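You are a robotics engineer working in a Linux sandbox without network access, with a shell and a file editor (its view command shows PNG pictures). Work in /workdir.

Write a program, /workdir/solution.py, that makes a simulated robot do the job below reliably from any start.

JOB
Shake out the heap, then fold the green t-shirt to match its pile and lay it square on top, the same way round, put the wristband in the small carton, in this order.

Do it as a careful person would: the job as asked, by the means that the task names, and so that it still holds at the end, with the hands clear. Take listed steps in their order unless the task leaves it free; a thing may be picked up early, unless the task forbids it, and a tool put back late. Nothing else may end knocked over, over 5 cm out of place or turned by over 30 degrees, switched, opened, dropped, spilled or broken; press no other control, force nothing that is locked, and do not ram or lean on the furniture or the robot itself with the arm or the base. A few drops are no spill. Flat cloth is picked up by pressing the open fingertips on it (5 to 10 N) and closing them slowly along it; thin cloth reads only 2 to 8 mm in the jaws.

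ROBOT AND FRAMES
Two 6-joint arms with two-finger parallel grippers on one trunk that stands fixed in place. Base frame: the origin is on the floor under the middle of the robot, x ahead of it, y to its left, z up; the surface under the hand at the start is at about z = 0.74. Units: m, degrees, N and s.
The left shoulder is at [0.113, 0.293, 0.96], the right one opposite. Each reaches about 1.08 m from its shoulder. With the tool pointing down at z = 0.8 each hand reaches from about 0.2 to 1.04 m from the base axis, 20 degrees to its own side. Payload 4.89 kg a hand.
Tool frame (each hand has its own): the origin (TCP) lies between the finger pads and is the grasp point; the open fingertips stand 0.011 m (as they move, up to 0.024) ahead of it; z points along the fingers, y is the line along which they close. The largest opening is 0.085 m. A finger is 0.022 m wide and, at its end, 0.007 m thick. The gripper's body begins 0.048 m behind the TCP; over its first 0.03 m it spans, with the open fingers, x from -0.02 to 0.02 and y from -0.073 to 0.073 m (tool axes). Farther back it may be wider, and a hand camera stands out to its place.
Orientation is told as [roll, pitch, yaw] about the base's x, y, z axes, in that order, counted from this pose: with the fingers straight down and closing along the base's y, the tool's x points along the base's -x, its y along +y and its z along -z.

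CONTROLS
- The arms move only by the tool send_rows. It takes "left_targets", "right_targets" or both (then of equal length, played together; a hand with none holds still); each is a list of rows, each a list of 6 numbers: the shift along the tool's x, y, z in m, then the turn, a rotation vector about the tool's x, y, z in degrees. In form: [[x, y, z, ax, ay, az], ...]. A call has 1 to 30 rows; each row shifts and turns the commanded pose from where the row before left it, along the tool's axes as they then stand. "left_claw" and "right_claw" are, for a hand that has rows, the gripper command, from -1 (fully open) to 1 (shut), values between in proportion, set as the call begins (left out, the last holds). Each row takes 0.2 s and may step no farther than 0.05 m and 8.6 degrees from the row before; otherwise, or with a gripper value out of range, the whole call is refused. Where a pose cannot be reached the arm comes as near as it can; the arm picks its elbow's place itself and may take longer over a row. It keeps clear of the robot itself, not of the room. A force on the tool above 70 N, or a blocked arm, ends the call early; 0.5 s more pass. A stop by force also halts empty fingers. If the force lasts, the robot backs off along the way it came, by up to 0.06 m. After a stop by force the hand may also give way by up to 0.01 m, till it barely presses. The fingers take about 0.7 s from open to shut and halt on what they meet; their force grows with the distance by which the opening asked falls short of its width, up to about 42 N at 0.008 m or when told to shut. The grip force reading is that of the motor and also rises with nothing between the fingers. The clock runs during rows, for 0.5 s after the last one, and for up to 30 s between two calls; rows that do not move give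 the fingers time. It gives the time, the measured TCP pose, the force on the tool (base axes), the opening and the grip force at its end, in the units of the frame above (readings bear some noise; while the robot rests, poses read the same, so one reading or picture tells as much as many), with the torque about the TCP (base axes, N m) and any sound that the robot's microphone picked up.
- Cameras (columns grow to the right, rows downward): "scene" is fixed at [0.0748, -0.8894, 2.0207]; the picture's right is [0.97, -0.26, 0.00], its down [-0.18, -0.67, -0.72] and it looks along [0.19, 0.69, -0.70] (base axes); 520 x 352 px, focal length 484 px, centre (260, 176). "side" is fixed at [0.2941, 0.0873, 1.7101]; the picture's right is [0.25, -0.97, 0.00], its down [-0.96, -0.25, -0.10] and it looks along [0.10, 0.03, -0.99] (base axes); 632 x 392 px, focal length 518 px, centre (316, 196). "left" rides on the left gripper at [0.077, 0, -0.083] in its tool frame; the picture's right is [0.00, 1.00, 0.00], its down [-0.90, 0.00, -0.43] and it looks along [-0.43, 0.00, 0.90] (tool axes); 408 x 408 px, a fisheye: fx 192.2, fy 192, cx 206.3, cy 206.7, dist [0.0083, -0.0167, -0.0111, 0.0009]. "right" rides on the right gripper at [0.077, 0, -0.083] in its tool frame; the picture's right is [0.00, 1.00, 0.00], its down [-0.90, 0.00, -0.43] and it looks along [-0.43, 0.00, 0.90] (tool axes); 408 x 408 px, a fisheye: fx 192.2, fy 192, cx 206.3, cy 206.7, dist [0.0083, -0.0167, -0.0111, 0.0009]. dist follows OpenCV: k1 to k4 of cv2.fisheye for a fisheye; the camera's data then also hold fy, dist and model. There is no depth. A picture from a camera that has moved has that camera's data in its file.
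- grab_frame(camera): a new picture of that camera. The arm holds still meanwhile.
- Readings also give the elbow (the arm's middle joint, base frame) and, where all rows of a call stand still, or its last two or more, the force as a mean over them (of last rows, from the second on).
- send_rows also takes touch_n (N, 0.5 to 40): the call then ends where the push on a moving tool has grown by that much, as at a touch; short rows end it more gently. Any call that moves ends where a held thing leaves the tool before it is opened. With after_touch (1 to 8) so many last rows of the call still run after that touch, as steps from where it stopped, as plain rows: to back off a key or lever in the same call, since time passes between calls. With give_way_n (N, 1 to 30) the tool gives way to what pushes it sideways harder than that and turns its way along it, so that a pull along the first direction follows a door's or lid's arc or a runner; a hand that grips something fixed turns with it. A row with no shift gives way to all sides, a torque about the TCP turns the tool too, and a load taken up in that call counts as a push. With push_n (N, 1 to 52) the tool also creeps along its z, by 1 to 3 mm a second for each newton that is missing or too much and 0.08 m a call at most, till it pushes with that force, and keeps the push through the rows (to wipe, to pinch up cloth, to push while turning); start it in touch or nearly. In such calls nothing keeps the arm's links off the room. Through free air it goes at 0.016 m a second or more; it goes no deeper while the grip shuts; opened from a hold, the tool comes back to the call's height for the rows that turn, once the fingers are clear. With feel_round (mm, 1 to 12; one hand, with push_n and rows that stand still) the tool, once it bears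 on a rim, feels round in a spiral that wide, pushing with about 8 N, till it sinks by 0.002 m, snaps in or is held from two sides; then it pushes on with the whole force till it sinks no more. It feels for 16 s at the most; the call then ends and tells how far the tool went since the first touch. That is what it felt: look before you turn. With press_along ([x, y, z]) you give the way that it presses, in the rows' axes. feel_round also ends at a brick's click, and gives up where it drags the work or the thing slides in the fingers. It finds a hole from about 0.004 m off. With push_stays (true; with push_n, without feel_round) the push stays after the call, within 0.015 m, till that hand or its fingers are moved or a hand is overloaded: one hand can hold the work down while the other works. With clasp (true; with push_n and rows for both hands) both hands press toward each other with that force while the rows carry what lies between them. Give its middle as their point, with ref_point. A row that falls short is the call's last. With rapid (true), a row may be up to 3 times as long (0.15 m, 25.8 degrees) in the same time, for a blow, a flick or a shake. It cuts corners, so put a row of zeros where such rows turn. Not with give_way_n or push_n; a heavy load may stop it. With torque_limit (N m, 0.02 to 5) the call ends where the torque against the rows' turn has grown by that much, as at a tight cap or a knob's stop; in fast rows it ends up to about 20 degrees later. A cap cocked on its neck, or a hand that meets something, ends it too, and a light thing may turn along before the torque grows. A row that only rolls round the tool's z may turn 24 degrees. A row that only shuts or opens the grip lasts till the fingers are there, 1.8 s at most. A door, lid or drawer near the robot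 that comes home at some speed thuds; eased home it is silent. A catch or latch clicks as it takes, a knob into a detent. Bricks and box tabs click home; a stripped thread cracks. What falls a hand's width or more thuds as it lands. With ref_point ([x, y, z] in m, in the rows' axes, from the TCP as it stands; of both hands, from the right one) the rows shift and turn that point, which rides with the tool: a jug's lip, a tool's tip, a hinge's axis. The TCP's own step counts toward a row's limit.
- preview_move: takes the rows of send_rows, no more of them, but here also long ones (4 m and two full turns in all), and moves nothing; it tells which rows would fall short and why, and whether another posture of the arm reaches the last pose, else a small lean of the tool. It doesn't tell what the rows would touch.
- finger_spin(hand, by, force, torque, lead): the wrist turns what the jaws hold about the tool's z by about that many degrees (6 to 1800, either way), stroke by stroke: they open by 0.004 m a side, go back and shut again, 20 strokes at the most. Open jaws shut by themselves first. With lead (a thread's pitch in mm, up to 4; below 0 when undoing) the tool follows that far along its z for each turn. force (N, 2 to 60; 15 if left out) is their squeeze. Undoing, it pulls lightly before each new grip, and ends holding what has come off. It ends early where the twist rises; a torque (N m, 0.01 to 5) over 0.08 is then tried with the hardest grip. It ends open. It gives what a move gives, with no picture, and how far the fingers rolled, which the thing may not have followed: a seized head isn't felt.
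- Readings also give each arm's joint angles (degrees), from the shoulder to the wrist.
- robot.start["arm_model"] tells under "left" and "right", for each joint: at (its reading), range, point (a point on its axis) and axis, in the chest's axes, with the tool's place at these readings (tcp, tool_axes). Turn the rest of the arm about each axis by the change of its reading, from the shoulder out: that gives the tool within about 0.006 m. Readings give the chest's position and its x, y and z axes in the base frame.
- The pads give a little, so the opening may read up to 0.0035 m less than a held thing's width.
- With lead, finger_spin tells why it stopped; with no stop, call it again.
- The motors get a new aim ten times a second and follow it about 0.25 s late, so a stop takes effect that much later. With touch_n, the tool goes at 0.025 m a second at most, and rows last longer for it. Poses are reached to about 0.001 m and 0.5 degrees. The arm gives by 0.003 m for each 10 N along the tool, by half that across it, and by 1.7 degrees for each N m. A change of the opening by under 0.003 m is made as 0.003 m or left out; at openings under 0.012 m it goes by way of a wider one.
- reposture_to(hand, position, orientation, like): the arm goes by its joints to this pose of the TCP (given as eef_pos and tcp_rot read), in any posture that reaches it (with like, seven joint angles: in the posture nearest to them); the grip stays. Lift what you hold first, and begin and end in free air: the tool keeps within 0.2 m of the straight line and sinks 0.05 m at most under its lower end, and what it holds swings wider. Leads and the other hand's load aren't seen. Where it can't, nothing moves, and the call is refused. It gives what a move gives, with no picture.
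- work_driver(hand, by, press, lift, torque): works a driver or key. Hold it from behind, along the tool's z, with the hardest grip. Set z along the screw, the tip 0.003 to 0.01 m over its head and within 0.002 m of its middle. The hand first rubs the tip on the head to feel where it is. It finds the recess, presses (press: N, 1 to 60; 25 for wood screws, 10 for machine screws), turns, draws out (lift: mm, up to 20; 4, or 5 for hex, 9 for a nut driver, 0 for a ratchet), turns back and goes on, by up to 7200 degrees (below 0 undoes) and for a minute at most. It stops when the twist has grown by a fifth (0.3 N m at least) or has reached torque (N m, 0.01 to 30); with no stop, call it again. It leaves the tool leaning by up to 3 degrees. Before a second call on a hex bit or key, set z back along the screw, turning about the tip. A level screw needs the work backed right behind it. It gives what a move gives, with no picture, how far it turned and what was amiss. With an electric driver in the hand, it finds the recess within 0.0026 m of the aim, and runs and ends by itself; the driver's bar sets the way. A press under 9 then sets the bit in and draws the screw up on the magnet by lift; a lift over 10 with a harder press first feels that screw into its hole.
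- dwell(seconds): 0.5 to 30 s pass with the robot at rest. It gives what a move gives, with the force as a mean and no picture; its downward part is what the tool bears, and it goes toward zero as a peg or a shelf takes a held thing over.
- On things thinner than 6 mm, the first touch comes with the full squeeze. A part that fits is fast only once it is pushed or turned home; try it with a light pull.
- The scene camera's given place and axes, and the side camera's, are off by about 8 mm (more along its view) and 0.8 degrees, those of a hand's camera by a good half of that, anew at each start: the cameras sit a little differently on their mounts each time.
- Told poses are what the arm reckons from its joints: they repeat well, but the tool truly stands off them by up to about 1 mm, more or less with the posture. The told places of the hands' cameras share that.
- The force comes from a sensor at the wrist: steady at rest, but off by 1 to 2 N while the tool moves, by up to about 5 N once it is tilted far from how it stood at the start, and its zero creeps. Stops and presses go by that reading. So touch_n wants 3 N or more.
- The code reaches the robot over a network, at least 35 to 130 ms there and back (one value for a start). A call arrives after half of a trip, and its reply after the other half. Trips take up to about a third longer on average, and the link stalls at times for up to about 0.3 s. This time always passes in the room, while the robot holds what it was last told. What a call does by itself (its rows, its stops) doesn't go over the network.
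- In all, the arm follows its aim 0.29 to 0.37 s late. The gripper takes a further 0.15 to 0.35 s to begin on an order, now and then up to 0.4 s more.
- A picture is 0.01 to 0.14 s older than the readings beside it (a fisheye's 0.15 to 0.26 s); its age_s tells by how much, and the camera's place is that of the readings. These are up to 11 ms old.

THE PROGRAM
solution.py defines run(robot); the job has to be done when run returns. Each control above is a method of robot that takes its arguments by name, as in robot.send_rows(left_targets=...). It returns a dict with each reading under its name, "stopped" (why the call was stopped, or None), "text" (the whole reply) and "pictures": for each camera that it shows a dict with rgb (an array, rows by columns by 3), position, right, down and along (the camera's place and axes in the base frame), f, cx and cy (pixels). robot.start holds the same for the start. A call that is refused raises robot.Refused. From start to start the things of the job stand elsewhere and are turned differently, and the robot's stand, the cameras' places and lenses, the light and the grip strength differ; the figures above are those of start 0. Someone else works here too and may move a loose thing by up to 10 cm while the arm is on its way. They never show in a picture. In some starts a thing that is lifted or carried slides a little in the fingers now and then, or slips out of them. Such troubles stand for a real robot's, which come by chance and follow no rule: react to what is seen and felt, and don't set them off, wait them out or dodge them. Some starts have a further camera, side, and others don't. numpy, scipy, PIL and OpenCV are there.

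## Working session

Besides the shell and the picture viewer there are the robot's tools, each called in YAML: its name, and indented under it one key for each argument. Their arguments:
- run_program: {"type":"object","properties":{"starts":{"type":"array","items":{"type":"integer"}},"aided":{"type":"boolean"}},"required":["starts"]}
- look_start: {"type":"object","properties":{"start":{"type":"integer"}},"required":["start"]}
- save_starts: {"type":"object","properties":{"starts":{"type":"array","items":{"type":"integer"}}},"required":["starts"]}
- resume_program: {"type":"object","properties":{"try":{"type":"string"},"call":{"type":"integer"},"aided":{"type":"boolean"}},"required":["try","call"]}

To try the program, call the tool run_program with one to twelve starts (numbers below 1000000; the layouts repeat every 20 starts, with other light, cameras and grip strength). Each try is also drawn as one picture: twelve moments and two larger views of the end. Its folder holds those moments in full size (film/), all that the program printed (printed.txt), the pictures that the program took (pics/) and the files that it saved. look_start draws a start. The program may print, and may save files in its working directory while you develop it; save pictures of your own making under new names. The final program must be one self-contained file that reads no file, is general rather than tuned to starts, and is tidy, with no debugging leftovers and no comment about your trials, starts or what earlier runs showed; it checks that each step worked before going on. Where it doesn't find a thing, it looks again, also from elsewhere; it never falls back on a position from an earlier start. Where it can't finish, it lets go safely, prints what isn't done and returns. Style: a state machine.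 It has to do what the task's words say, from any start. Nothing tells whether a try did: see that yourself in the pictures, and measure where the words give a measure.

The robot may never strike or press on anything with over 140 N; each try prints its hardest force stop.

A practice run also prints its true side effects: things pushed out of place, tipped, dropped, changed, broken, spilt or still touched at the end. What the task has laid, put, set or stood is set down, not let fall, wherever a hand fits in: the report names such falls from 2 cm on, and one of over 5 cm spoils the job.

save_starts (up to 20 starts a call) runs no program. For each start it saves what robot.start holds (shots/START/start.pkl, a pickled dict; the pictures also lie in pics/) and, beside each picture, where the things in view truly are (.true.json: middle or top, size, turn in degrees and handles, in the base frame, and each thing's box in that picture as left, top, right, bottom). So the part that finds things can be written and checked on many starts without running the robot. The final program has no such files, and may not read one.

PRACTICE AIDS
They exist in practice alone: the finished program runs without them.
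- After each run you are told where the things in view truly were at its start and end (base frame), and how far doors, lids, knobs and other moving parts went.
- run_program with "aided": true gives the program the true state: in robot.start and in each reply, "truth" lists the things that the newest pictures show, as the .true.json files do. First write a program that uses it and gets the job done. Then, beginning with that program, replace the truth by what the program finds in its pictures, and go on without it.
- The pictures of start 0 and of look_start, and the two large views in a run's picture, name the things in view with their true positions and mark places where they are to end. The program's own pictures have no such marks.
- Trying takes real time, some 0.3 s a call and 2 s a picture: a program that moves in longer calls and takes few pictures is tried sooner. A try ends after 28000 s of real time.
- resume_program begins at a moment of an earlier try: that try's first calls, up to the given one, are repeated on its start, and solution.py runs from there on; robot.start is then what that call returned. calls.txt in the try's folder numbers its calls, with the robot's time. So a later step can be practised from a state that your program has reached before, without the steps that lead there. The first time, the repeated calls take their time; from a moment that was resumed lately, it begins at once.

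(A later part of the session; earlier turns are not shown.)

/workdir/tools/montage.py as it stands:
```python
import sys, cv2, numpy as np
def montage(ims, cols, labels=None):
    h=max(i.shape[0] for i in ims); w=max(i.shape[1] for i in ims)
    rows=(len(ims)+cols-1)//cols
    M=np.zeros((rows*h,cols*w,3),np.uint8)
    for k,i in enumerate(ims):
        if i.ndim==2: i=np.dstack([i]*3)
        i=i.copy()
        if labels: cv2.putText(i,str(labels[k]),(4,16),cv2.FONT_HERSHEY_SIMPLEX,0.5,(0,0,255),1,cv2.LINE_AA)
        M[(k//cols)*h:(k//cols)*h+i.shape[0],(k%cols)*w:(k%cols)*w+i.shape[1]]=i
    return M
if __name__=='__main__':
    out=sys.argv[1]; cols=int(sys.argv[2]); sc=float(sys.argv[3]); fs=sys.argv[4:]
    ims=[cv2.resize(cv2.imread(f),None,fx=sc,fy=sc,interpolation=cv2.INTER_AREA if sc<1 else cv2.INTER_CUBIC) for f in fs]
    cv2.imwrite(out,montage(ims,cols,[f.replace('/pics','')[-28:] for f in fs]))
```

run_program:
  starts: [0,1,5,6,10,11,13,14,15,16,18,19]
  aided: true

```text
start 0: the program ran to its end; ended at 217 s after 124 calls; force stops 0; side effects: none; picture: runs/018_start0/film.png
truly, at the start (base frame, m): green t-shirt middle [0.455, -0.018, 0.777], its own corners (two of the hem, then the upper outer ends) [[0.443, 0.05, 0.742], [0.473, 0.005, 0.742], [0.465, -0.129, 0.741], [0.392, -0.004, 0.745]], the middle of its top edge [0.448, -0.052, 0.797], 16% lying open; wristband middle [0.353, 0.311, 0.765], turned -90.0 degrees; band carton top [0.466, 0.366, 0.744], turned -90.0 degrees; small carton middle [0.466, 0.366, 0.765], turned -90.0 degrees
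truly, at the end (base frame, m): green t-shirt middle [0.428, -0.457, 0.797], its own corners (two of the hem, then the upper outer ends) [[0.516, -0.406, 0.783], [0.498, -0.519, 0.789], [0.462, -0.496, 0.796], [0.474, -0.524, 0.81]], the middle of its top edge [0.562, -0.484, 0.776], 27% lying open; wristband middle [0.461, 0.362, 0.769], turned -89.0 degrees; band carton top [0.466, 0.366, 0.744], turned -90.0 degrees; folded green t-shirt middle [0.438, -0.453, 0.771], turned -97.0 degrees; folded green t-shirt middle [0.448, -0.457, 0.75], turned -100.0 degrees
Done.

start 1: the program ran to its end; ended at 443 s after 234 calls; force stops 1, the hardest at 70 N; side effects: none; picture: runs/018_start1/film.png
truly, at the start (base frame, m): green t-shirt middle [0.455, -0.018, 0.777], its own corners (two of the hem, then the upper outer ends) [[0.443, 0.05, 0.742], [0.473, 0.005, 0.742], [0.465, -0.129, 0.741], [0.392, -0.004, 0.745]], the middle of its top edge [0.448, -0.052, 0.797], 16% lying open; wristband middle [0.364, 0.278, 0.765], turned -113.0 degrees; band carton top [0.516, 0.341, 0.744], turned -110.0 degrees; small carton middle [0.516, 0.341, 0.765], turned -110.0 degrees
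truly, at the end (base frame, m): green t-shirt middle [0.417, -0.434, 0.794], its own corners (two of the hem, then the upper outer ends) [[0.483, -0.354, 0.787], [0.52, -0.492, 0.787], [0.442, -0.414, 0.791], [0.484, -0.458, 0.791]], the middle of its top edge [0.554, -0.423, 0.777], 29% lying open; wristband middle [0.508, 0.35, 0.769], turned -131.0 degrees; band carton top [0.516, 0.341, 0.744], turned -110.0 degrees; folded green t-shirt middle [0.425, -0.43, 0.771], turned -75.0 degrees; folded green t-shirt middle [0.435, -0.417, 0.75], turned -78.0 degrees
fold_side: stopped in row 1 (left hand): the force on the tool passed its limit at 70 N (the readings are from after the stop); the commanded pose is now the measured one
Done.

start 5: the program ran to its end; ended at 276 s after 140 calls; force stops 0; side effects: none; picture: runs/018_start5/film.png
truly, at the start (base frame, m): green t-shirt middle [0.405, -0.018, 0.777], its own corners (two of the hem, then the upper outer ends) [[0.393, 0.05, 0.742], [0.423, 0.005, 0.742], [0.415, -0.129, 0.741], [0.342, -0.004, 0.745]], the middle of its top edge [0.398, -0.052, 0.797], 16% lying open; wristband middle [0.314, 0.281, 0.765], turned -94.0 degrees; band carton top [0.472, 0.359, 0.744], turned -110.0 degrees; small carton middle [0.472, 0.359, 0.765], turned -110.0 degrees
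truly, at the end (base frame, m): green t-shirt middle [0.643, -0.08, 0.746], its own corners (two of the hem, then the upper outer ends) [[0.416, -0.233, 0.742], [0.43, 0.077, 0.755], [0.74, 0.17, 0.75], [0.759, -0.328, 0.747]], the middle of its top edge [0.666, -0.093, 0.746], 71% lying open; wristband middle [0.314, 0.281, 0.765], turned -94.0 degrees; band carton top [0.472, 0.359, 0.744], turned -110.0 degrees; folded green t-shirt middle [0.363, -0.447, 0.771], turned -83.0 degrees; folded green t-shirt middle [0.375, -0.437, 0.75], turned -86.0 degrees
Not done: shaking out the heap; folding the t-shirt; laying it on its pile; putting the wristband in the carton

start 6: the program ran to its end; ended at 252 s after 134 calls; force stops 0; side effects: none; picture: runs/018_start6/film.png
truly, at the start (base frame, m): green t-shirt middle [0.456, -0.04, 0.775], its own corners (two of the hem, then the upper outer ends) [[0.537, -0.045, 0.742], [0.461, -0.063, 0.741], [0.439, 0.058, 0.741], [0.517, -0.113, 0.743]], the middle of its top edge [0.365, 0.013, 0.741], 17% lying open; wristband middle [0.317, 0.339, 0.765], turned -106.0 degrees; band carton top [0.454, 0.364, 0.744], turned -90.0 degrees; small carton middle [0.454, 0.364, 0.765], turned -90.0 degrees
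truly, at the end (base frame, m): green t-shirt middle [0.686, 0.012, 0.746], its own corners (two of the hem, then the upper outer ends) [[0.808, -0.273, 0.742], [0.675, -0.041, 0.743], [0.7, 0.238, 0.77], [0.468, -0.118, 0.748]], the middle of its top edge [0.551, 0.151, 0.742], 67% lying open; wristband middle [0.317, 0.339, 0.765], turned -106.0 degrees; band carton top [0.454, 0.364, 0.744], turned -90.0 degrees; folded green t-shirt middle [0.411, -0.452, 0.771], turned -83.0 degrees; folded green t-shirt middle [0.423, -0.443, 0.75], turned -86.0 degrees
Not done: shaking out the heap; folding the t-shirt; laying it on its pile; putting the wristband in the carton

start 10: the program ran to its end; ended at 264 s after 148 calls; force stops 0; side effects: none; picture: runs/018_start10/film.png
truly, at the start (base frame, m): green t-shirt middle [0.474, -0.02, 0.775], its own corners (two of the hem, then the upper outer ends) [[0.393, -0.015, 0.742], [0.469, 0.003, 0.741], [0.491, -0.118, 0.741], [0.413, 0.053, 0.743]], the middle of its top edge [0.565, -0.073, 0.741], 17% lying open; wristband middle [0.32, 0.301, 0.765], turned -91.0 degrees; band carton top [0.501, 0.356, 0.744], turned -61.0 degrees; small carton middle [0.501, 0.356, 0.765], turned -61.0 degrees
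truly, at the end (base frame, m): green t-shirt middle [0.402, -0.465, 0.795], its own corners (two of the hem, then the upper outer ends) [[0.495, -0.393, 0.783], [0.509, -0.545, 0.785], [0.441, -0.405, 0.799], [0.446, -0.507, 0.793]], the middle of its top edge [0.533, -0.463, 0.783], 28% lying open; wristband middle [0.5, 0.357, 0.769], turned -68.0 degrees; band carton top [0.5, 0.356, 0.744], turned -61.0 degrees; folded green t-shirt middle [0.411, -0.462, 0.771], turned -84.0 degrees; folded green t-shirt middle [0.423, -0.452, 0.75], turned -86.0 degrees
Done.

start 11: the program ran to its end; ended at 275 s after 151 calls; force stops 0; side effects: none; picture: runs/018_start11/film.png
truly, at the start (base frame, m): green t-shirt middle [0.456, -0.04, 0.775], its own corners (two of the hem, then the upper outer ends) [[0.537, -0.044, 0.742], [0.461, -0.063, 0.741], [0.439, 0.058, 0.741], [0.517, -0.113, 0.743]], the middle of its top edge [0.365, 0.013, 0.741], 17% lying open; wristband middle [0.339, 0.308, 0.765], turned -69.0 degrees; band carton top [0.514, 0.293, 0.744], turned -86.0 degrees; small carton middle [0.514, 0.293, 0.765], turned -86.0 degrees
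truly, at the end (base frame, m): green t-shirt middle [0.395, -0.453, 0.793], its own corners (two of the hem, then the upper outer ends) [[0.502, -0.36, 0.799], [0.479, -0.578, 0.785], [0.431, -0.422, 0.791], [0.418, -0.481, 0.802]], the middle of its top edge [0.525, -0.462, 0.784], 32% lying open; wristband middle [0.506, 0.286, 0.769], turned -68.0 degrees; band carton top [0.514, 0.293, 0.744], turned -86.0 degrees; folded green t-shirt middle [0.404, -0.452, 0.771], turned -91.0 degrees; folded green t-shirt middle [0.413, -0.449, 0.75], turned -94.0 degrees
Done.

start 13: the program ran to its end; ended at 285 s after 156 calls; force stops 0; side effects: none; picture: runs/018_start13/film.png
truly, at the start (base frame, m): green t-shirt middle [0.505, 0.082, 0.777], its own corners (two of the hem, then the upper outer ends) [[0.493, 0.15, 0.742], [0.523, 0.105, 0.742], [0.515, -0.029, 0.741], [0.442, 0.096, 0.745]], the middle of its top edge [0.498, 0.048, 0.797], 16% lying open; wristband middle [0.38, 0.408, 0.765], turned -78.0 degrees; band carton top [0.533, 0.443, 0.744], turned -75.0 degrees; small carton middle [0.533, 0.443, 0.765], turned -75.0 degrees
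truly, at the end (base frame, m): green t-shirt middle [0.443, -0.337, 0.796], its own corners (two of the hem, then the upper outer ends) [[0.554, -0.282, 0.783], [0.532, -0.424, 0.784], [0.469, -0.372, 0.791], [0.473, -0.394, 0.806]], the middle of its top edge [0.565, -0.35, 0.776], 27% lying open; wristband middle [0.524, 0.439, 0.769], turned -61.0 degrees; band carton top [0.533, 0.442, 0.744], turned -75.0 degrees; folded green t-shirt middle [0.441, -0.336, 0.771], turned -93.0 degrees; folded green t-shirt middle [0.45, -0.336, 0.75], turned -96.0 degrees
Done.

start 14: the program ran to its end; ended at 159 s after 87 calls; force stops 0; side effects: none; picture: runs/018_start14/film.png
truly, at the start (base frame, m): green t-shirt middle [0.475, -0.042, 0.777], its own corners (two of the hem, then the upper outer ends) [[0.487, -0.11, 0.742], [0.457, -0.065, 0.742], [0.465, 0.069, 0.741], [0.538, -0.056, 0.745]], the middle of its top edge [0.482, -0.008, 0.797], 16% lying open; wristband middle [0.321, 0.315, 0.765], turned -97.0 degrees; band carton top [0.482, 0.329, 0.744], turned -65.0 degrees; small carton middle [0.482, 0.329, 0.765], turned -65.0 degrees
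truly, at the end (base frame, m): green t-shirt middle [0.415, -0.416, 0.795], its own corners (two of the hem, then the upper outer ends) [[0.498, -0.378, 0.789], [0.473, -0.522, 0.791], [0.479, -0.389, 0.799], [0.45, -0.469, 0.794]], the middle of its top edge [0.549, -0.429, 0.783], 29% lying open; wristband middle [0.321, 0.315, 0.765], turned -97.0 degrees; band carton top [0.482, 0.329, 0.744], turned -65.0 degrees; folded green t-shirt middle [0.437, -0.42, 0.771], turned -97.0 degrees; folded green t-shirt middle [0.446, -0.423, 0.75], turned -100.0 degrees
Not done: laying it on its pile; putting the wristband in the carton

start 15: the program ran to its end; ended at 269 s after 139 calls; force stops 0; side effects: none; picture: runs/018_start15/film.png
truly, at the start (base frame, m): green t-shirt middle [0.424, -0.02, 0.775], its own corners (two of the hem, then the upper outer ends) [[0.343, -0.015, 0.742], [0.419, 0.003, 0.741], [0.441, -0.118, 0.741], [0.363, 0.053, 0.743]], the middle of its top edge [0.515, -0.073, 0.741], 17% lying open; wristband middle [0.335, 0.302, 0.765], turned -119.0 degrees; band carton top [0.47, 0.353, 0.744], turned -71.0 degrees; small carton middle [0.47, 0.353, 0.765], turned -71.0 degrees
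truly, at the end (base frame, m): green t-shirt middle [0.379, -0.434, 0.792], its own corners (two of the hem, then the upper outer ends) [[0.467, -0.384, 0.784], [0.452, -0.545, 0.784], [0.422, -0.392, 0.788], [0.437, -0.478, 0.795]], the middle of its top edge [0.492, -0.46, 0.756], 29% lying open; wristband middle [0.335, 0.302, 0.765], turned -119.0 degrees; band carton top [0.47, 0.353, 0.744], turned -71.0 degrees; folded green t-shirt middle [0.362, -0.43, 0.771], turned -94.0 degrees; folded green t-shirt middle [0.371, -0.431, 0.75], turned -97.0 degrees
stack: an arm fell short
Not done: folding the t-shirt; laying it on its pile; putting the wristband in the carton

start 16: the program ran to its end; ended at 201 s after 110 calls; force stops 0; side effects: none; picture: runs/018_start16/film.png
truly, at the start (base frame, m): green t-shirt middle [0.474, -0.02, 0.775], its own corners (two of the hem, then the upper outer ends) [[0.393, -0.015, 0.742], [0.469, 0.003, 0.741], [0.491, -0.118, 0.741], [0.413, 0.053, 0.743]], the middle of its top edge [0.565, -0.073, 0.741], 17% lying open; wristband middle [0.319, 0.338, 0.765], turned -73.0 degrees; band carton top [0.495, 0.312, 0.744], turned -104.0 degrees; small carton middle [0.495, 0.312, 0.765], turned -104.0 degrees
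truly, at the end (base frame, m): green t-shirt middle [0.429, -0.441, 0.793], its own corners (two of the hem, then the upper outer ends) [[0.497, -0.377, 0.784], [0.525, -0.507, 0.765], [0.485, -0.406, 0.791], [0.492, -0.451, 0.795]], the middle of its top edge [0.545, -0.397, 0.783], 30% lying open; wristband middle [0.319, 0.338, 0.765], turned -73.0 degrees; band carton top [0.495, 0.312, 0.744], turned -104.0 degrees; folded green t-shirt middle [0.453, -0.419, 0.771], turned -68.0 degrees; folded green t-shirt middle [0.458, -0.41, 0.75], turned -71.0 degrees
Not done: laying it on its pile; putting the wristband in the carton

start 18: the program ran to its end; ended at 198 s after 99 calls; force stops 0; side effects: none; picture: runs/018_start18/film.png
truly, at the start (base frame, m): green t-shirt middle [0.455, -0.018, 0.777], its own corners (two of the hem, then the upper outer ends) [[0.443, 0.05, 0.742], [0.473, 0.006, 0.742], [0.465, -0.129, 0.741], [0.392, -0.004, 0.745]], the middle of its top edge [0.448, -0.052, 0.797], 16% lying open; wristband middle [0.335, 0.325, 0.765], turned -90.0 degrees; band carton top [0.461, 0.325, 0.744], turned -105.0 degrees; small carton middle [0.461, 0.325, 0.765], turned -105.0 degrees
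truly, at the end (base frame, m): green t-shirt middle [0.422, -0.436, 0.793], its own corners (two of the hem, then the upper outer ends) [[0.493, -0.294, 0.768], [0.5, -0.499, 0.783], [0.477, -0.432, 0.79], [0.492, -0.478, 0.797]], the middle of its top edge [0.555, -0.473, 0.77], 33% lying open; wristband middle [0.335, 0.325, 0.765], turned -90.0 degrees; band carton top [0.461, 0.325, 0.744], turned -105.0 degrees; folded green t-shirt middle [0.422, -0.423, 0.771], turned -87.0 degrees; folded green t-shirt middle [0.432, -0.417, 0.75], turned -89.0 degrees
Not done: laying it on its pile; putting the wristband in the carton

start 19: the program ran to its end; ended at 390 s after 187 calls; force stops 0; side effects: none; picture: runs/018_start19/film.png
truly, at the start (base frame, m): green t-shirt middle [0.474, -0.02, 0.775], its own corners (two of the hem, then the upper outer ends) [[0.393, -0.015, 0.742], [0.469, 0.003, 0.741], [0.491, -0.118, 0.741], [0.413, 0.053, 0.743]], the middle of its top edge [0.565, -0.073, 0.741], 17% lying open; wristband middle [0.317, 0.274, 0.765], turned -70.0 degrees; band carton top [0.472, 0.297, 0.744], turned -125.0 degrees; small carton middle [0.472, 0.297, 0.765], turned -125.0 degrees
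truly, at the end (base frame, m): green t-shirt middle [0.671, -0.097, 0.747], its own corners (two of the hem, then the upper outer ends) [[0.708, -0.026, 0.742], [0.756, 0.179, 0.751], [0.455, 0.018, 0.741], [0.744, -0.369, 0.758]], the middle of its top edge [0.552, -0.246, 0.742], 61% lying open; wristband middle [0.317, 0.274, 0.765], turned -70.0 degrees; band carton top [0.472, 0.297, 0.744], turned -125.0 degrees; folded green t-shirt middle [0.433, -0.463, 0.771], turned -96.0 degrees; folded green t-shirt middle [0.442, -0.465, 0.75], turned -98.0 degrees
Not done: shaking out the heap; folding the t-shirt; laying it on its pile; putting the wristband in the carton
```

```bash
cd /workdir; for s in 0 1 5 6 10 11 13 14 15 16 18 19; do echo "--- $s"; grep -e '^room' -e 'flat?' -e moved -e strip -e package -e sticks -e TRUE -e SETBACK -e '^lean' runs/018_start$s/log.txt | sed 's/.*pile top/top/' | cut -c1-260; done
```

```text
--- 0
top 0.768
flat? -1 [0.334 0.33  0.327] 0.01 [1.2  0.68]
moved [0.002 0.   ] 0.6 crease [98, 98, 96, 95, 93, 93, 91, 91, 91, 91, 90, 92, 92, 92, 92, 96, 99, 101, 103]
moved [ 0.003 -0.007] -0.3 crease [95, 96, 94, 93, 92, 91, 91, 93, 94, 96, 96, 96, 95, 97, 97, 95, 94, 94, 92]
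strip [ 0.535 -0.057] -0.3 [0.197 0.471] 0.929
package [ 0.415 -0.051] 0.0 [0.198 0.239] 0.931
sticks [0.002 0.002 0.006 0.008]
lean 5
beyond l f r n [0.001 0.013 0.01  0.026] sticks [0.004 0.006 0.006 0.003] print 978 [ 0.002 -0.03 ]
TRUE pile [0.438, -0.453, 0.771] -7.0 centre [-5, -9] corners [[-87, -116], [-115, 106], [83, 126], [93, -109]] neck [-16, 127] z 0.797 0.821 0.776 own [[56, 72], [-58, 68], [-40, 29], [-66, 44]]
--- 1
top 0.779
flat? 10 [0.323 0.335 0.349] 0.028 [0.5 0.9]
flat? 10 [0.32  0.335 0.35 ] 0.025 [0.57 0.76]
flat? -4 [0.342 0.337 0.341] -0.005 [1.24 0.54]
flat? -4 [0.344 0.34  0.343] -0.001 [1.29 0.94]
SETBACK stopped in row 1 (left hand): the force on the tool passed its limit at 70 N (the readings are from after the stop); the commanded pose is now the measured one
flat? -3 [0.35  0.344 0.346] -0.001 [1.32 1.04]
moved [0.003 0.001] 0.8 crease [109, 109, 107, 105, 104, 103, 102, 103, 103, 103, 103, 104, 105, 106, 107, 108, 109, 109, 110]
moved [ 0.002 -0.012] 0.9 crease [85, 84, 84, 85, 86, 88, 87, 88, 90, 92, 95, 96, 98, 97, 97, 98, 97, 99, 98]
strip [ 0.539 -0.028] -2.8 [0.209 0.488] 0.905
package [ 0.422 -0.023] -1.0 [0.204 0.249] 0.941
sticks [0.001 0.002 0.001 0.007]
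lean 5
beyond l f r n [0.01  0.017 0.012 0.016] sticks [0.009 0.007 0.007 0.001] print 1002 [-0.005 -0.023]
TRUE pile [0.425, -0.43, 0.771] 15.0 centre [-2, -9] corners [[97, -114], [-87, -116], [-110, 109], [84, 126]] neck [-27, 126] z 0.794 0.818 0.777 own [[58, 76], [-84, 76], [11, 21], [-42, 50]]
--- 5
top 0.767
--- 6
top 0.776
--- 10
top 0.783
flat? 2 [0.335 0.336 0.336] 0.004 [1.15 1.41]
moved [0.002 0.011] -0.8 crease [95, 100, 101, 98, 97, 95, 93, 95, 96, 97, 98, 99, 100, 101, 101, 102, 102, 102, 103]
moved [ 0.006 -0.008] 0.1 crease [97, 96, 94, 94, 94, 94, 93, 93, 94, 94, 95, 95, 96, 96, 98, 99, 99, 99, 100]
strip [ 0.526 -0.036] 0.6 [0.204 0.473] 0.925
package [ 0.415 -0.04 ] 0.8 [0.214 0.236] 0.944
sticks [0.003 0.003 0.002 0.005]
lean 5
beyond l f r n [0.003 0.013 0.015 0.017] sticks [0.007 0.008 0.008 0.005] print 1004 [-0.004 -0.032]
TRUE pile [0.411, -0.462, 0.771] 6.0 centre [-2, -9] corners [[95, -108], [-91, -122], [-104, 104], [106, 80]] neck [-14, 121] z 0.795 0.823 0.783 own [[60, 91], [-93, 89], [54, 36], [-48, 30]]
--- 11
top 0.786
flat? 5 [0.341 0.336 0.326] -0.006 [0.89 1.54]
moved [0.001 0.006] -0.2 crease [91, 93, 93, 92, 92, 93, 93, 95, 96, 98, 99, 101, 102, 103, 104, 105, 104, 102, 104]
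moved [ 0.002 -0.01 ] 0.5 crease [112, 111, 112, 111, 110, 112, 112, 112, 111, 110, 109, 108, 108, 108, 108, 107, 107, 106, 104]
strip [ 0.523 -0.063] 6.5 [0.21 0.49] 0.943
package [ 0.411 -0.072] 7.1 [0.214 0.239] 0.948
sticks [0.002 0.002 0.003 0.006]
lean 5
beyond l f r n [0.023 0.013 0.028 0.012] sticks [0.011 0.01  0.013 0.002] print 947 [ 0.005 -0.036]
TRUE pile [0.404, -0.452, 0.771] -1.0 centre [-1, -9] corners [[107, -105], [-94, -118], [-102, 113], [124, 95]] neck [-8, 121] z 0.793 0.816 0.784 own [[94, 96], [-125, 77], [30, 26], [-29, 15]]
--- 13
top 0.768
flat? 9 [0.34  0.332 0.322] -0.004 [1.19 0.74]
moved [0.001 0.001] -0.0 crease [96, 95, 95, 95, 93, 93, 92, 92, 92, 93, 93, 94, 95, 96, 97, 98, 99, 98, 99]
moved [ 0.004 -0.001] -0.4 crease [116, 109, 101, 101, 101, 101, 101, 101, 100, 100, 101, 103, 105, 105, 104, 104, 104, 104, 103]
strip [0.572 0.057] 8.8 [0.213 0.492] 0.886
package [0.459 0.044] 4.5 [0.204 0.23 ] 0.919
sticks [0.001 0.003 0.008 0.007]
lean 5
beyond l f r n [0.004 0.013 0.016 0.01 ] sticks [0.003 0.007 0.01  0.002] print 1040 [ 0.01 -0.03]
TRUE pile [0.441, -0.336, 0.771] -3.0 centre [-1, 2] corners [[-84, -108], [-116, 111], [83, 127], [103, -98]] neck [-7, 125] z 0.796 0.817 0.776 own [[60, 110], [-83, 95], [-34, 30], [-56, 35]]
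--- 14
top 0.776
flat? 0 [0.344 0.338 0.326] -0.007 [1.25 1.41]
moved [0.004 0.001] 0.6 crease [100, 98, 98, 98, 96, 96, 95, 97, 97, 97, 97, 97, 97, 97, 96, 96, 94, 94, 94]
moved [ 0.002 -0.011] 1.0 crease [104, 104, 105, 105, 106, 106, 106, 105, 105, 108, 108, 109, 108, 108, 108, 108, 107, 105, 106]
strip [ 0.534 -0.026] 0.8 [0.206 0.485] 0.945
package [ 0.413 -0.023] -0.1 [0.206 0.241] 0.937
sticks [0.    0.    0.002 0.011]
lean 5
beyond l f r n [0.006 0.007 0.008 0.03 ] sticks [0.003 0.01  0.005 0.006] print 973 [ 0.008 -0.036]
TRUE pile [0.437, -0.42, 0.771] -7.0 centre [1, -22] corners [[-95, -124], [-107, 95], [102, 104], [104, -119]] neck [5, 112] z 0.795 0.818 0.783 own [[49, 55], [-97, 48], [36, 38], [-47, 19]]
--- 15
top 0.768
flat? -1 [0.336 0.338 0.336] 0.001 [0.94 1.28]
moved [0.004 0.001] 0.9 crease [107, 109, 107, 107, 107, 107, 107, 109, 109, 107, 107, 107, 107, 105, 105, 105, 103, 101, 99]
moved [ 0.002 -0.008] 0.4 crease [96, 96, 96, 96, 98, 98, 98, 101, 101, 101, 103, 103, 105, 105, 108, 108, 106, 108, 106]
strip [ 0.538 -0.036] -1.0 [0.212 0.488] 0.934
package [ 0.424 -0.034] 0.6 [0.21  0.248] 0.928
sticks [0.002 0.002 0.003 0.01 ]
lean 5
SETBACK an arm fell short
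--- 16
top 0.762
flat? -3 [0.336 0.333 0.336] 0.008 [0.61 1.12]
moved [ 0.002 -0.001] 0.7 crease [99, 98, 98, 97, 98, 98, 99, 100, 100, 99, 98, 99, 99, 100, 99, 99, 100, 101, 102]
moved [ 0.004 -0.007] 0.6 crease [103, 103, 102, 100, 101, 102, 102, 104, 105, 105, 106, 106, 106, 107, 106, 106, 105, 104, 104]
strip [ 0.532 -0.059] -1.2 [0.207 0.484] 0.929
package [ 0.419 -0.057] 1.9 [0.2   0.229] 0.938
sticks [0.002 0.003 0.003 0.008]
lean 5
beyond l f r n [0.021 0.039 0.027 0.005] sticks [0.012 0.008 0.012 0.005] print 954 [ 0.018 -0.013]
TRUE pile [0.453, -0.419, 0.771] 22.0 centre [-11, -30] corners [[101, -131], [-95, -140], [-136, 68], [95, 91]] neck [-14, 94] z 0.793 0.815 0.783 own [[22, 57], [-109, 34], [0, 35], [-44, 24]]
--- 18
top 0.776
flat? -4 [0.335 0.335 0.337] 0.006 [0.97 1.36]
moved [0.001 0.   ] 0.5 crease [106, 107, 106, 105, 104, 105, 104, 105, 105, 105, 105, 106, 106, 108, 107, 109, 109, 108, 106]
moved [ 0.004 -0.007] 0.1 crease [98, 99, 100, 100, 98, 99, 98, 100, 100, 101, 102, 102, 103, 104, 105, 106, 105, 106, 107]
strip [ 0.544 -0.05 ] -4.7 [0.216 0.484] 0.916
package [ 0.425 -0.046] 0.0 [0.224 0.25 ] 0.911
sticks [0.006 0.004 0.001 0.008]
lean 5
beyond l f r n [0.02  0.02  0.032 0.017] sticks [0.01  0.004 0.008 0.004] print 977 [-0.019 -0.016]
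TRUE pile [0.422, -0.423, 0.771] 3.0 centre [-13, -1] corners [[-92, -119], [-140, 99], [64, 144], [107, -91]] neck [-57, 130] z 0.793 0.818 0.77 own [[125, 78], [-80, 74], [-12, 54], [-59, 67]]
--- 19
top 0.782
flat? -3 [0.353 0.359 0.527] 0.067 [0.   0.01]
flat? -3 [0.348 0.342 0.346] -0.013 [0.62 1.63]
flat? -2 [0.348 0.35  0.342] -0.007 [0.48 1.43]
flat? -4 [0.347 0.342 0.336] -0.014 [0.81 1.57]
flat? -3 [0.349 0.343 0.35 ] -0.023 [0.69 1.56]
```

```bash
cd /workdir && python tmp/t16.py 018 0 10 11 13; cp tmp/m.png tmp/m2.png; python tmp/t16.py 018 14 15 16 18 1
```

```text
20
25
```

View /workdir/tmp/m2.png

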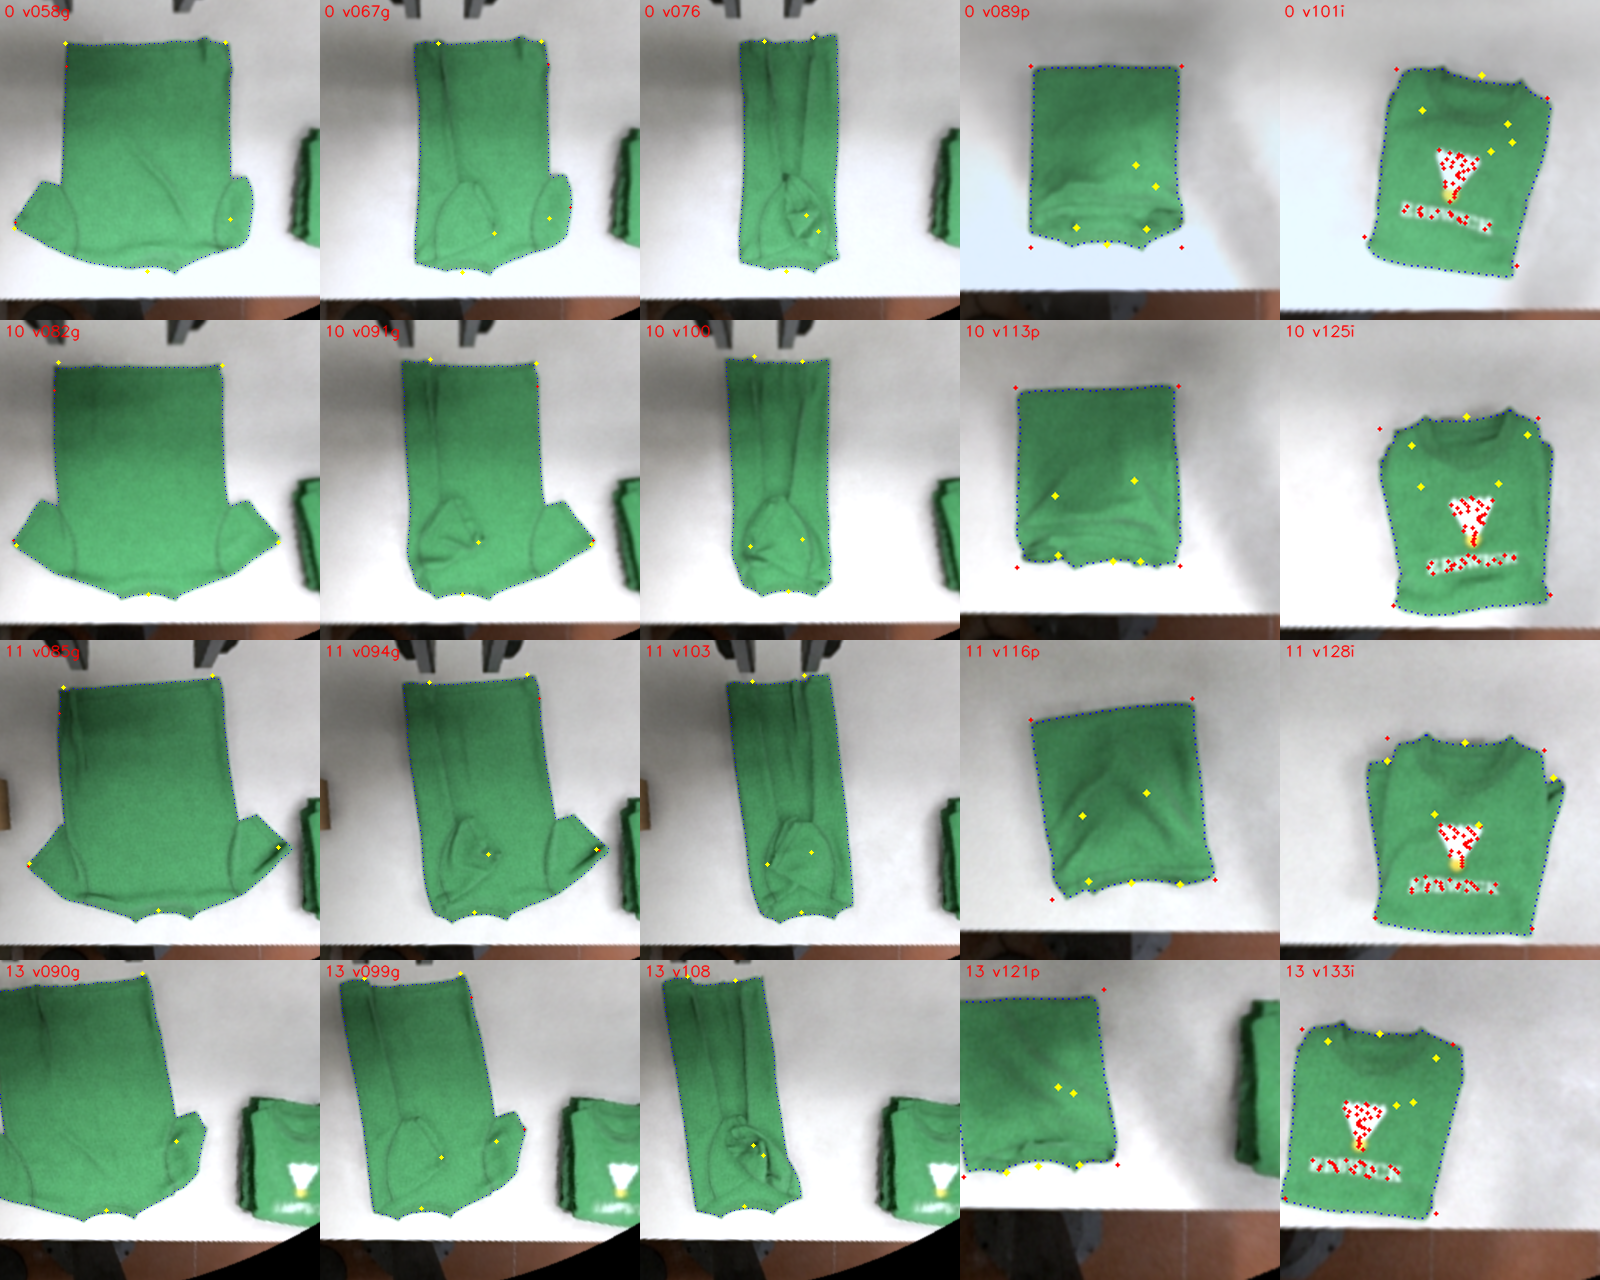

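View /workdir/tmp/m.png

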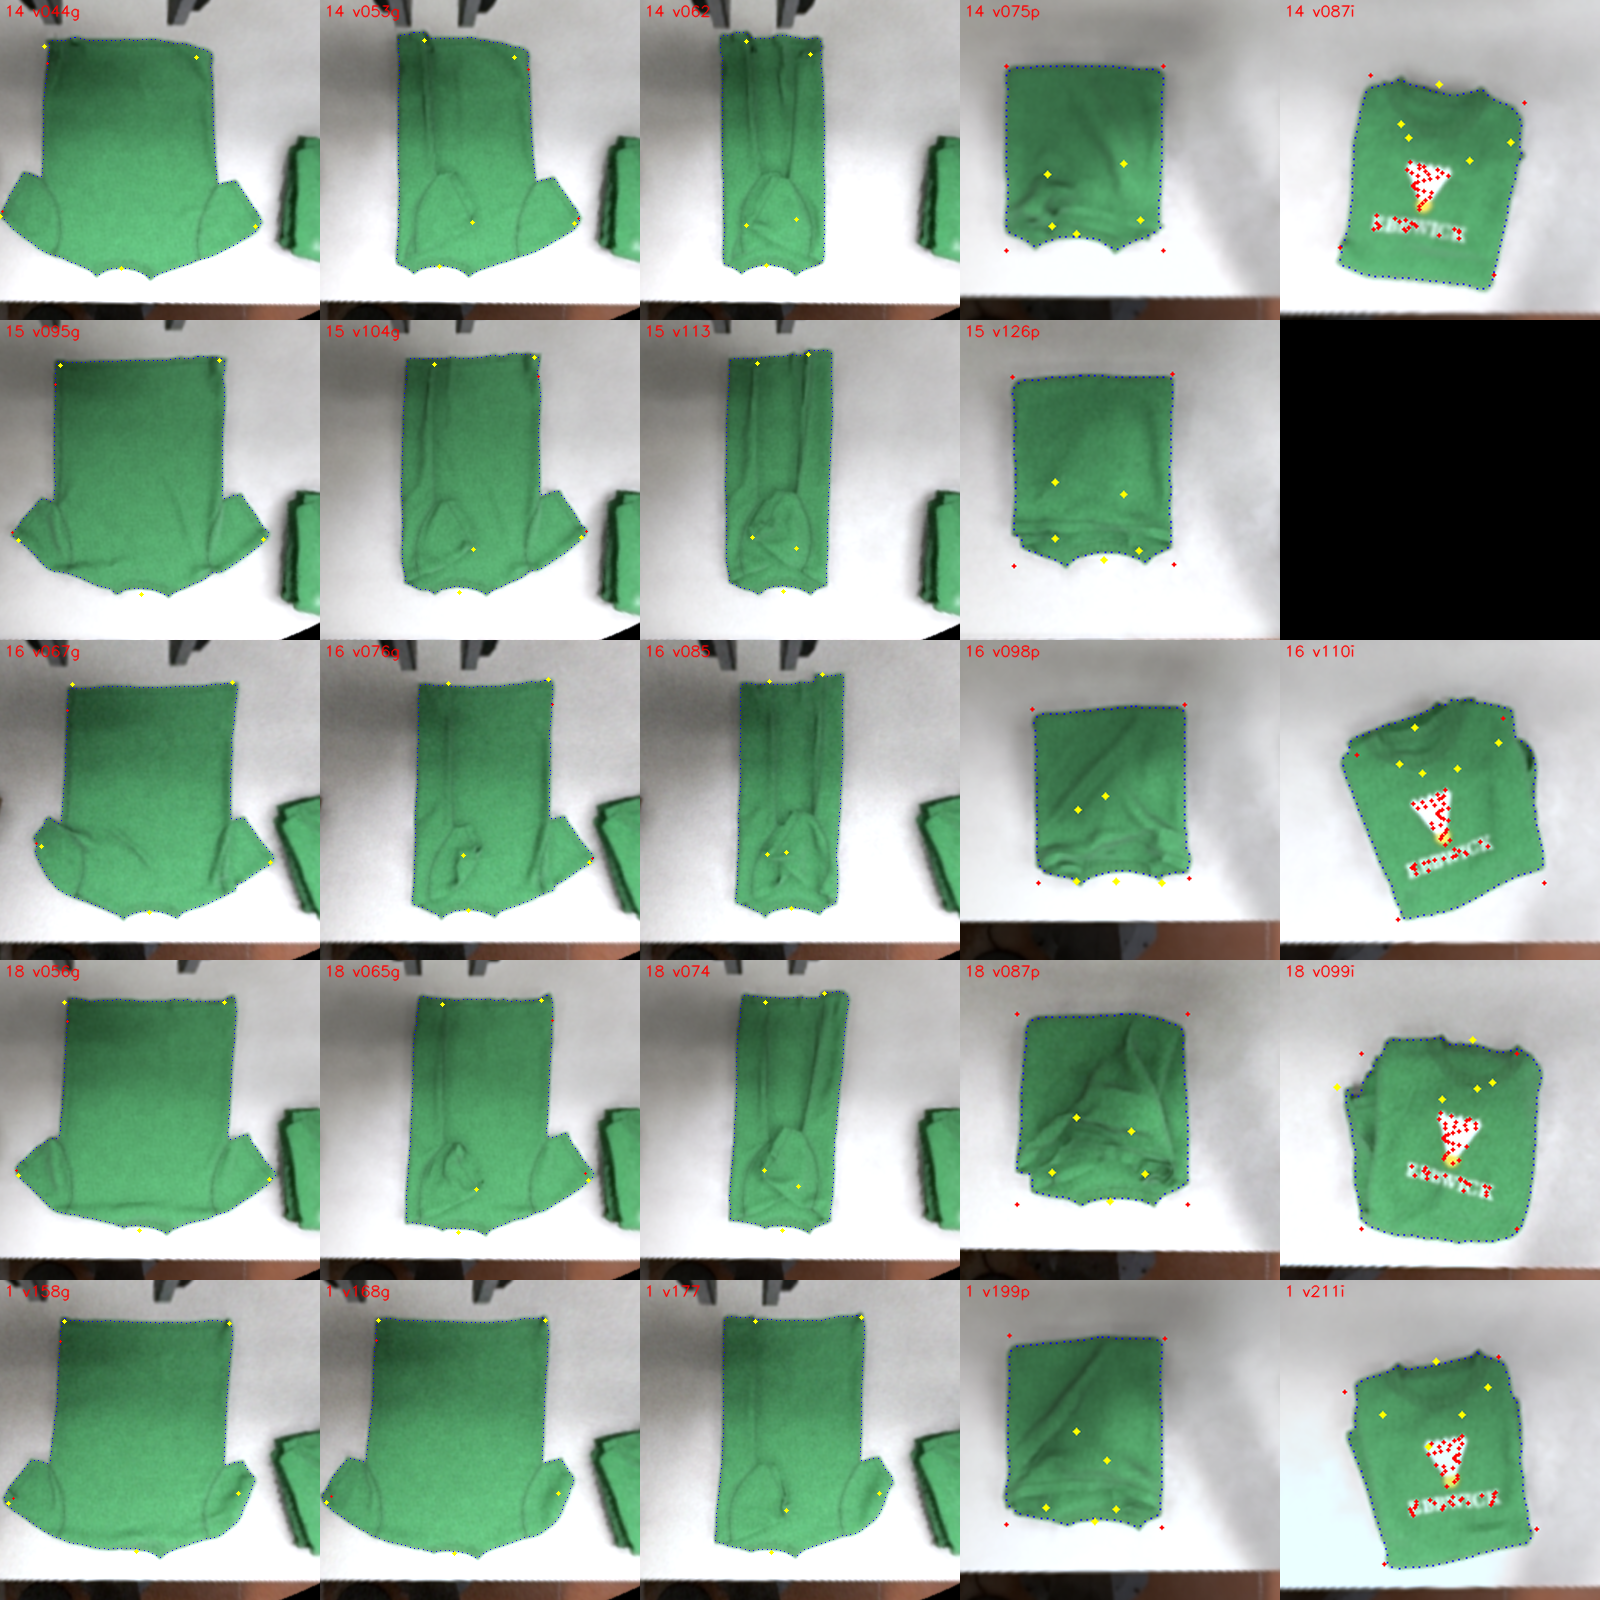

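```bash
cd /workdir; ls; wc -l src/*
```

```text
dev
pics
runs
shots
solution.py
src
start0
tmp
tools
   95 src/10_base.py
    2 src/15_dev.py
  214 src/20_motion.py
  126 src/30_vision.py
  138 src/40_shirt.py
   56 src/50_things.py
   15 src/55_exp.py
  548 src/60_job.py
 1194 total
```

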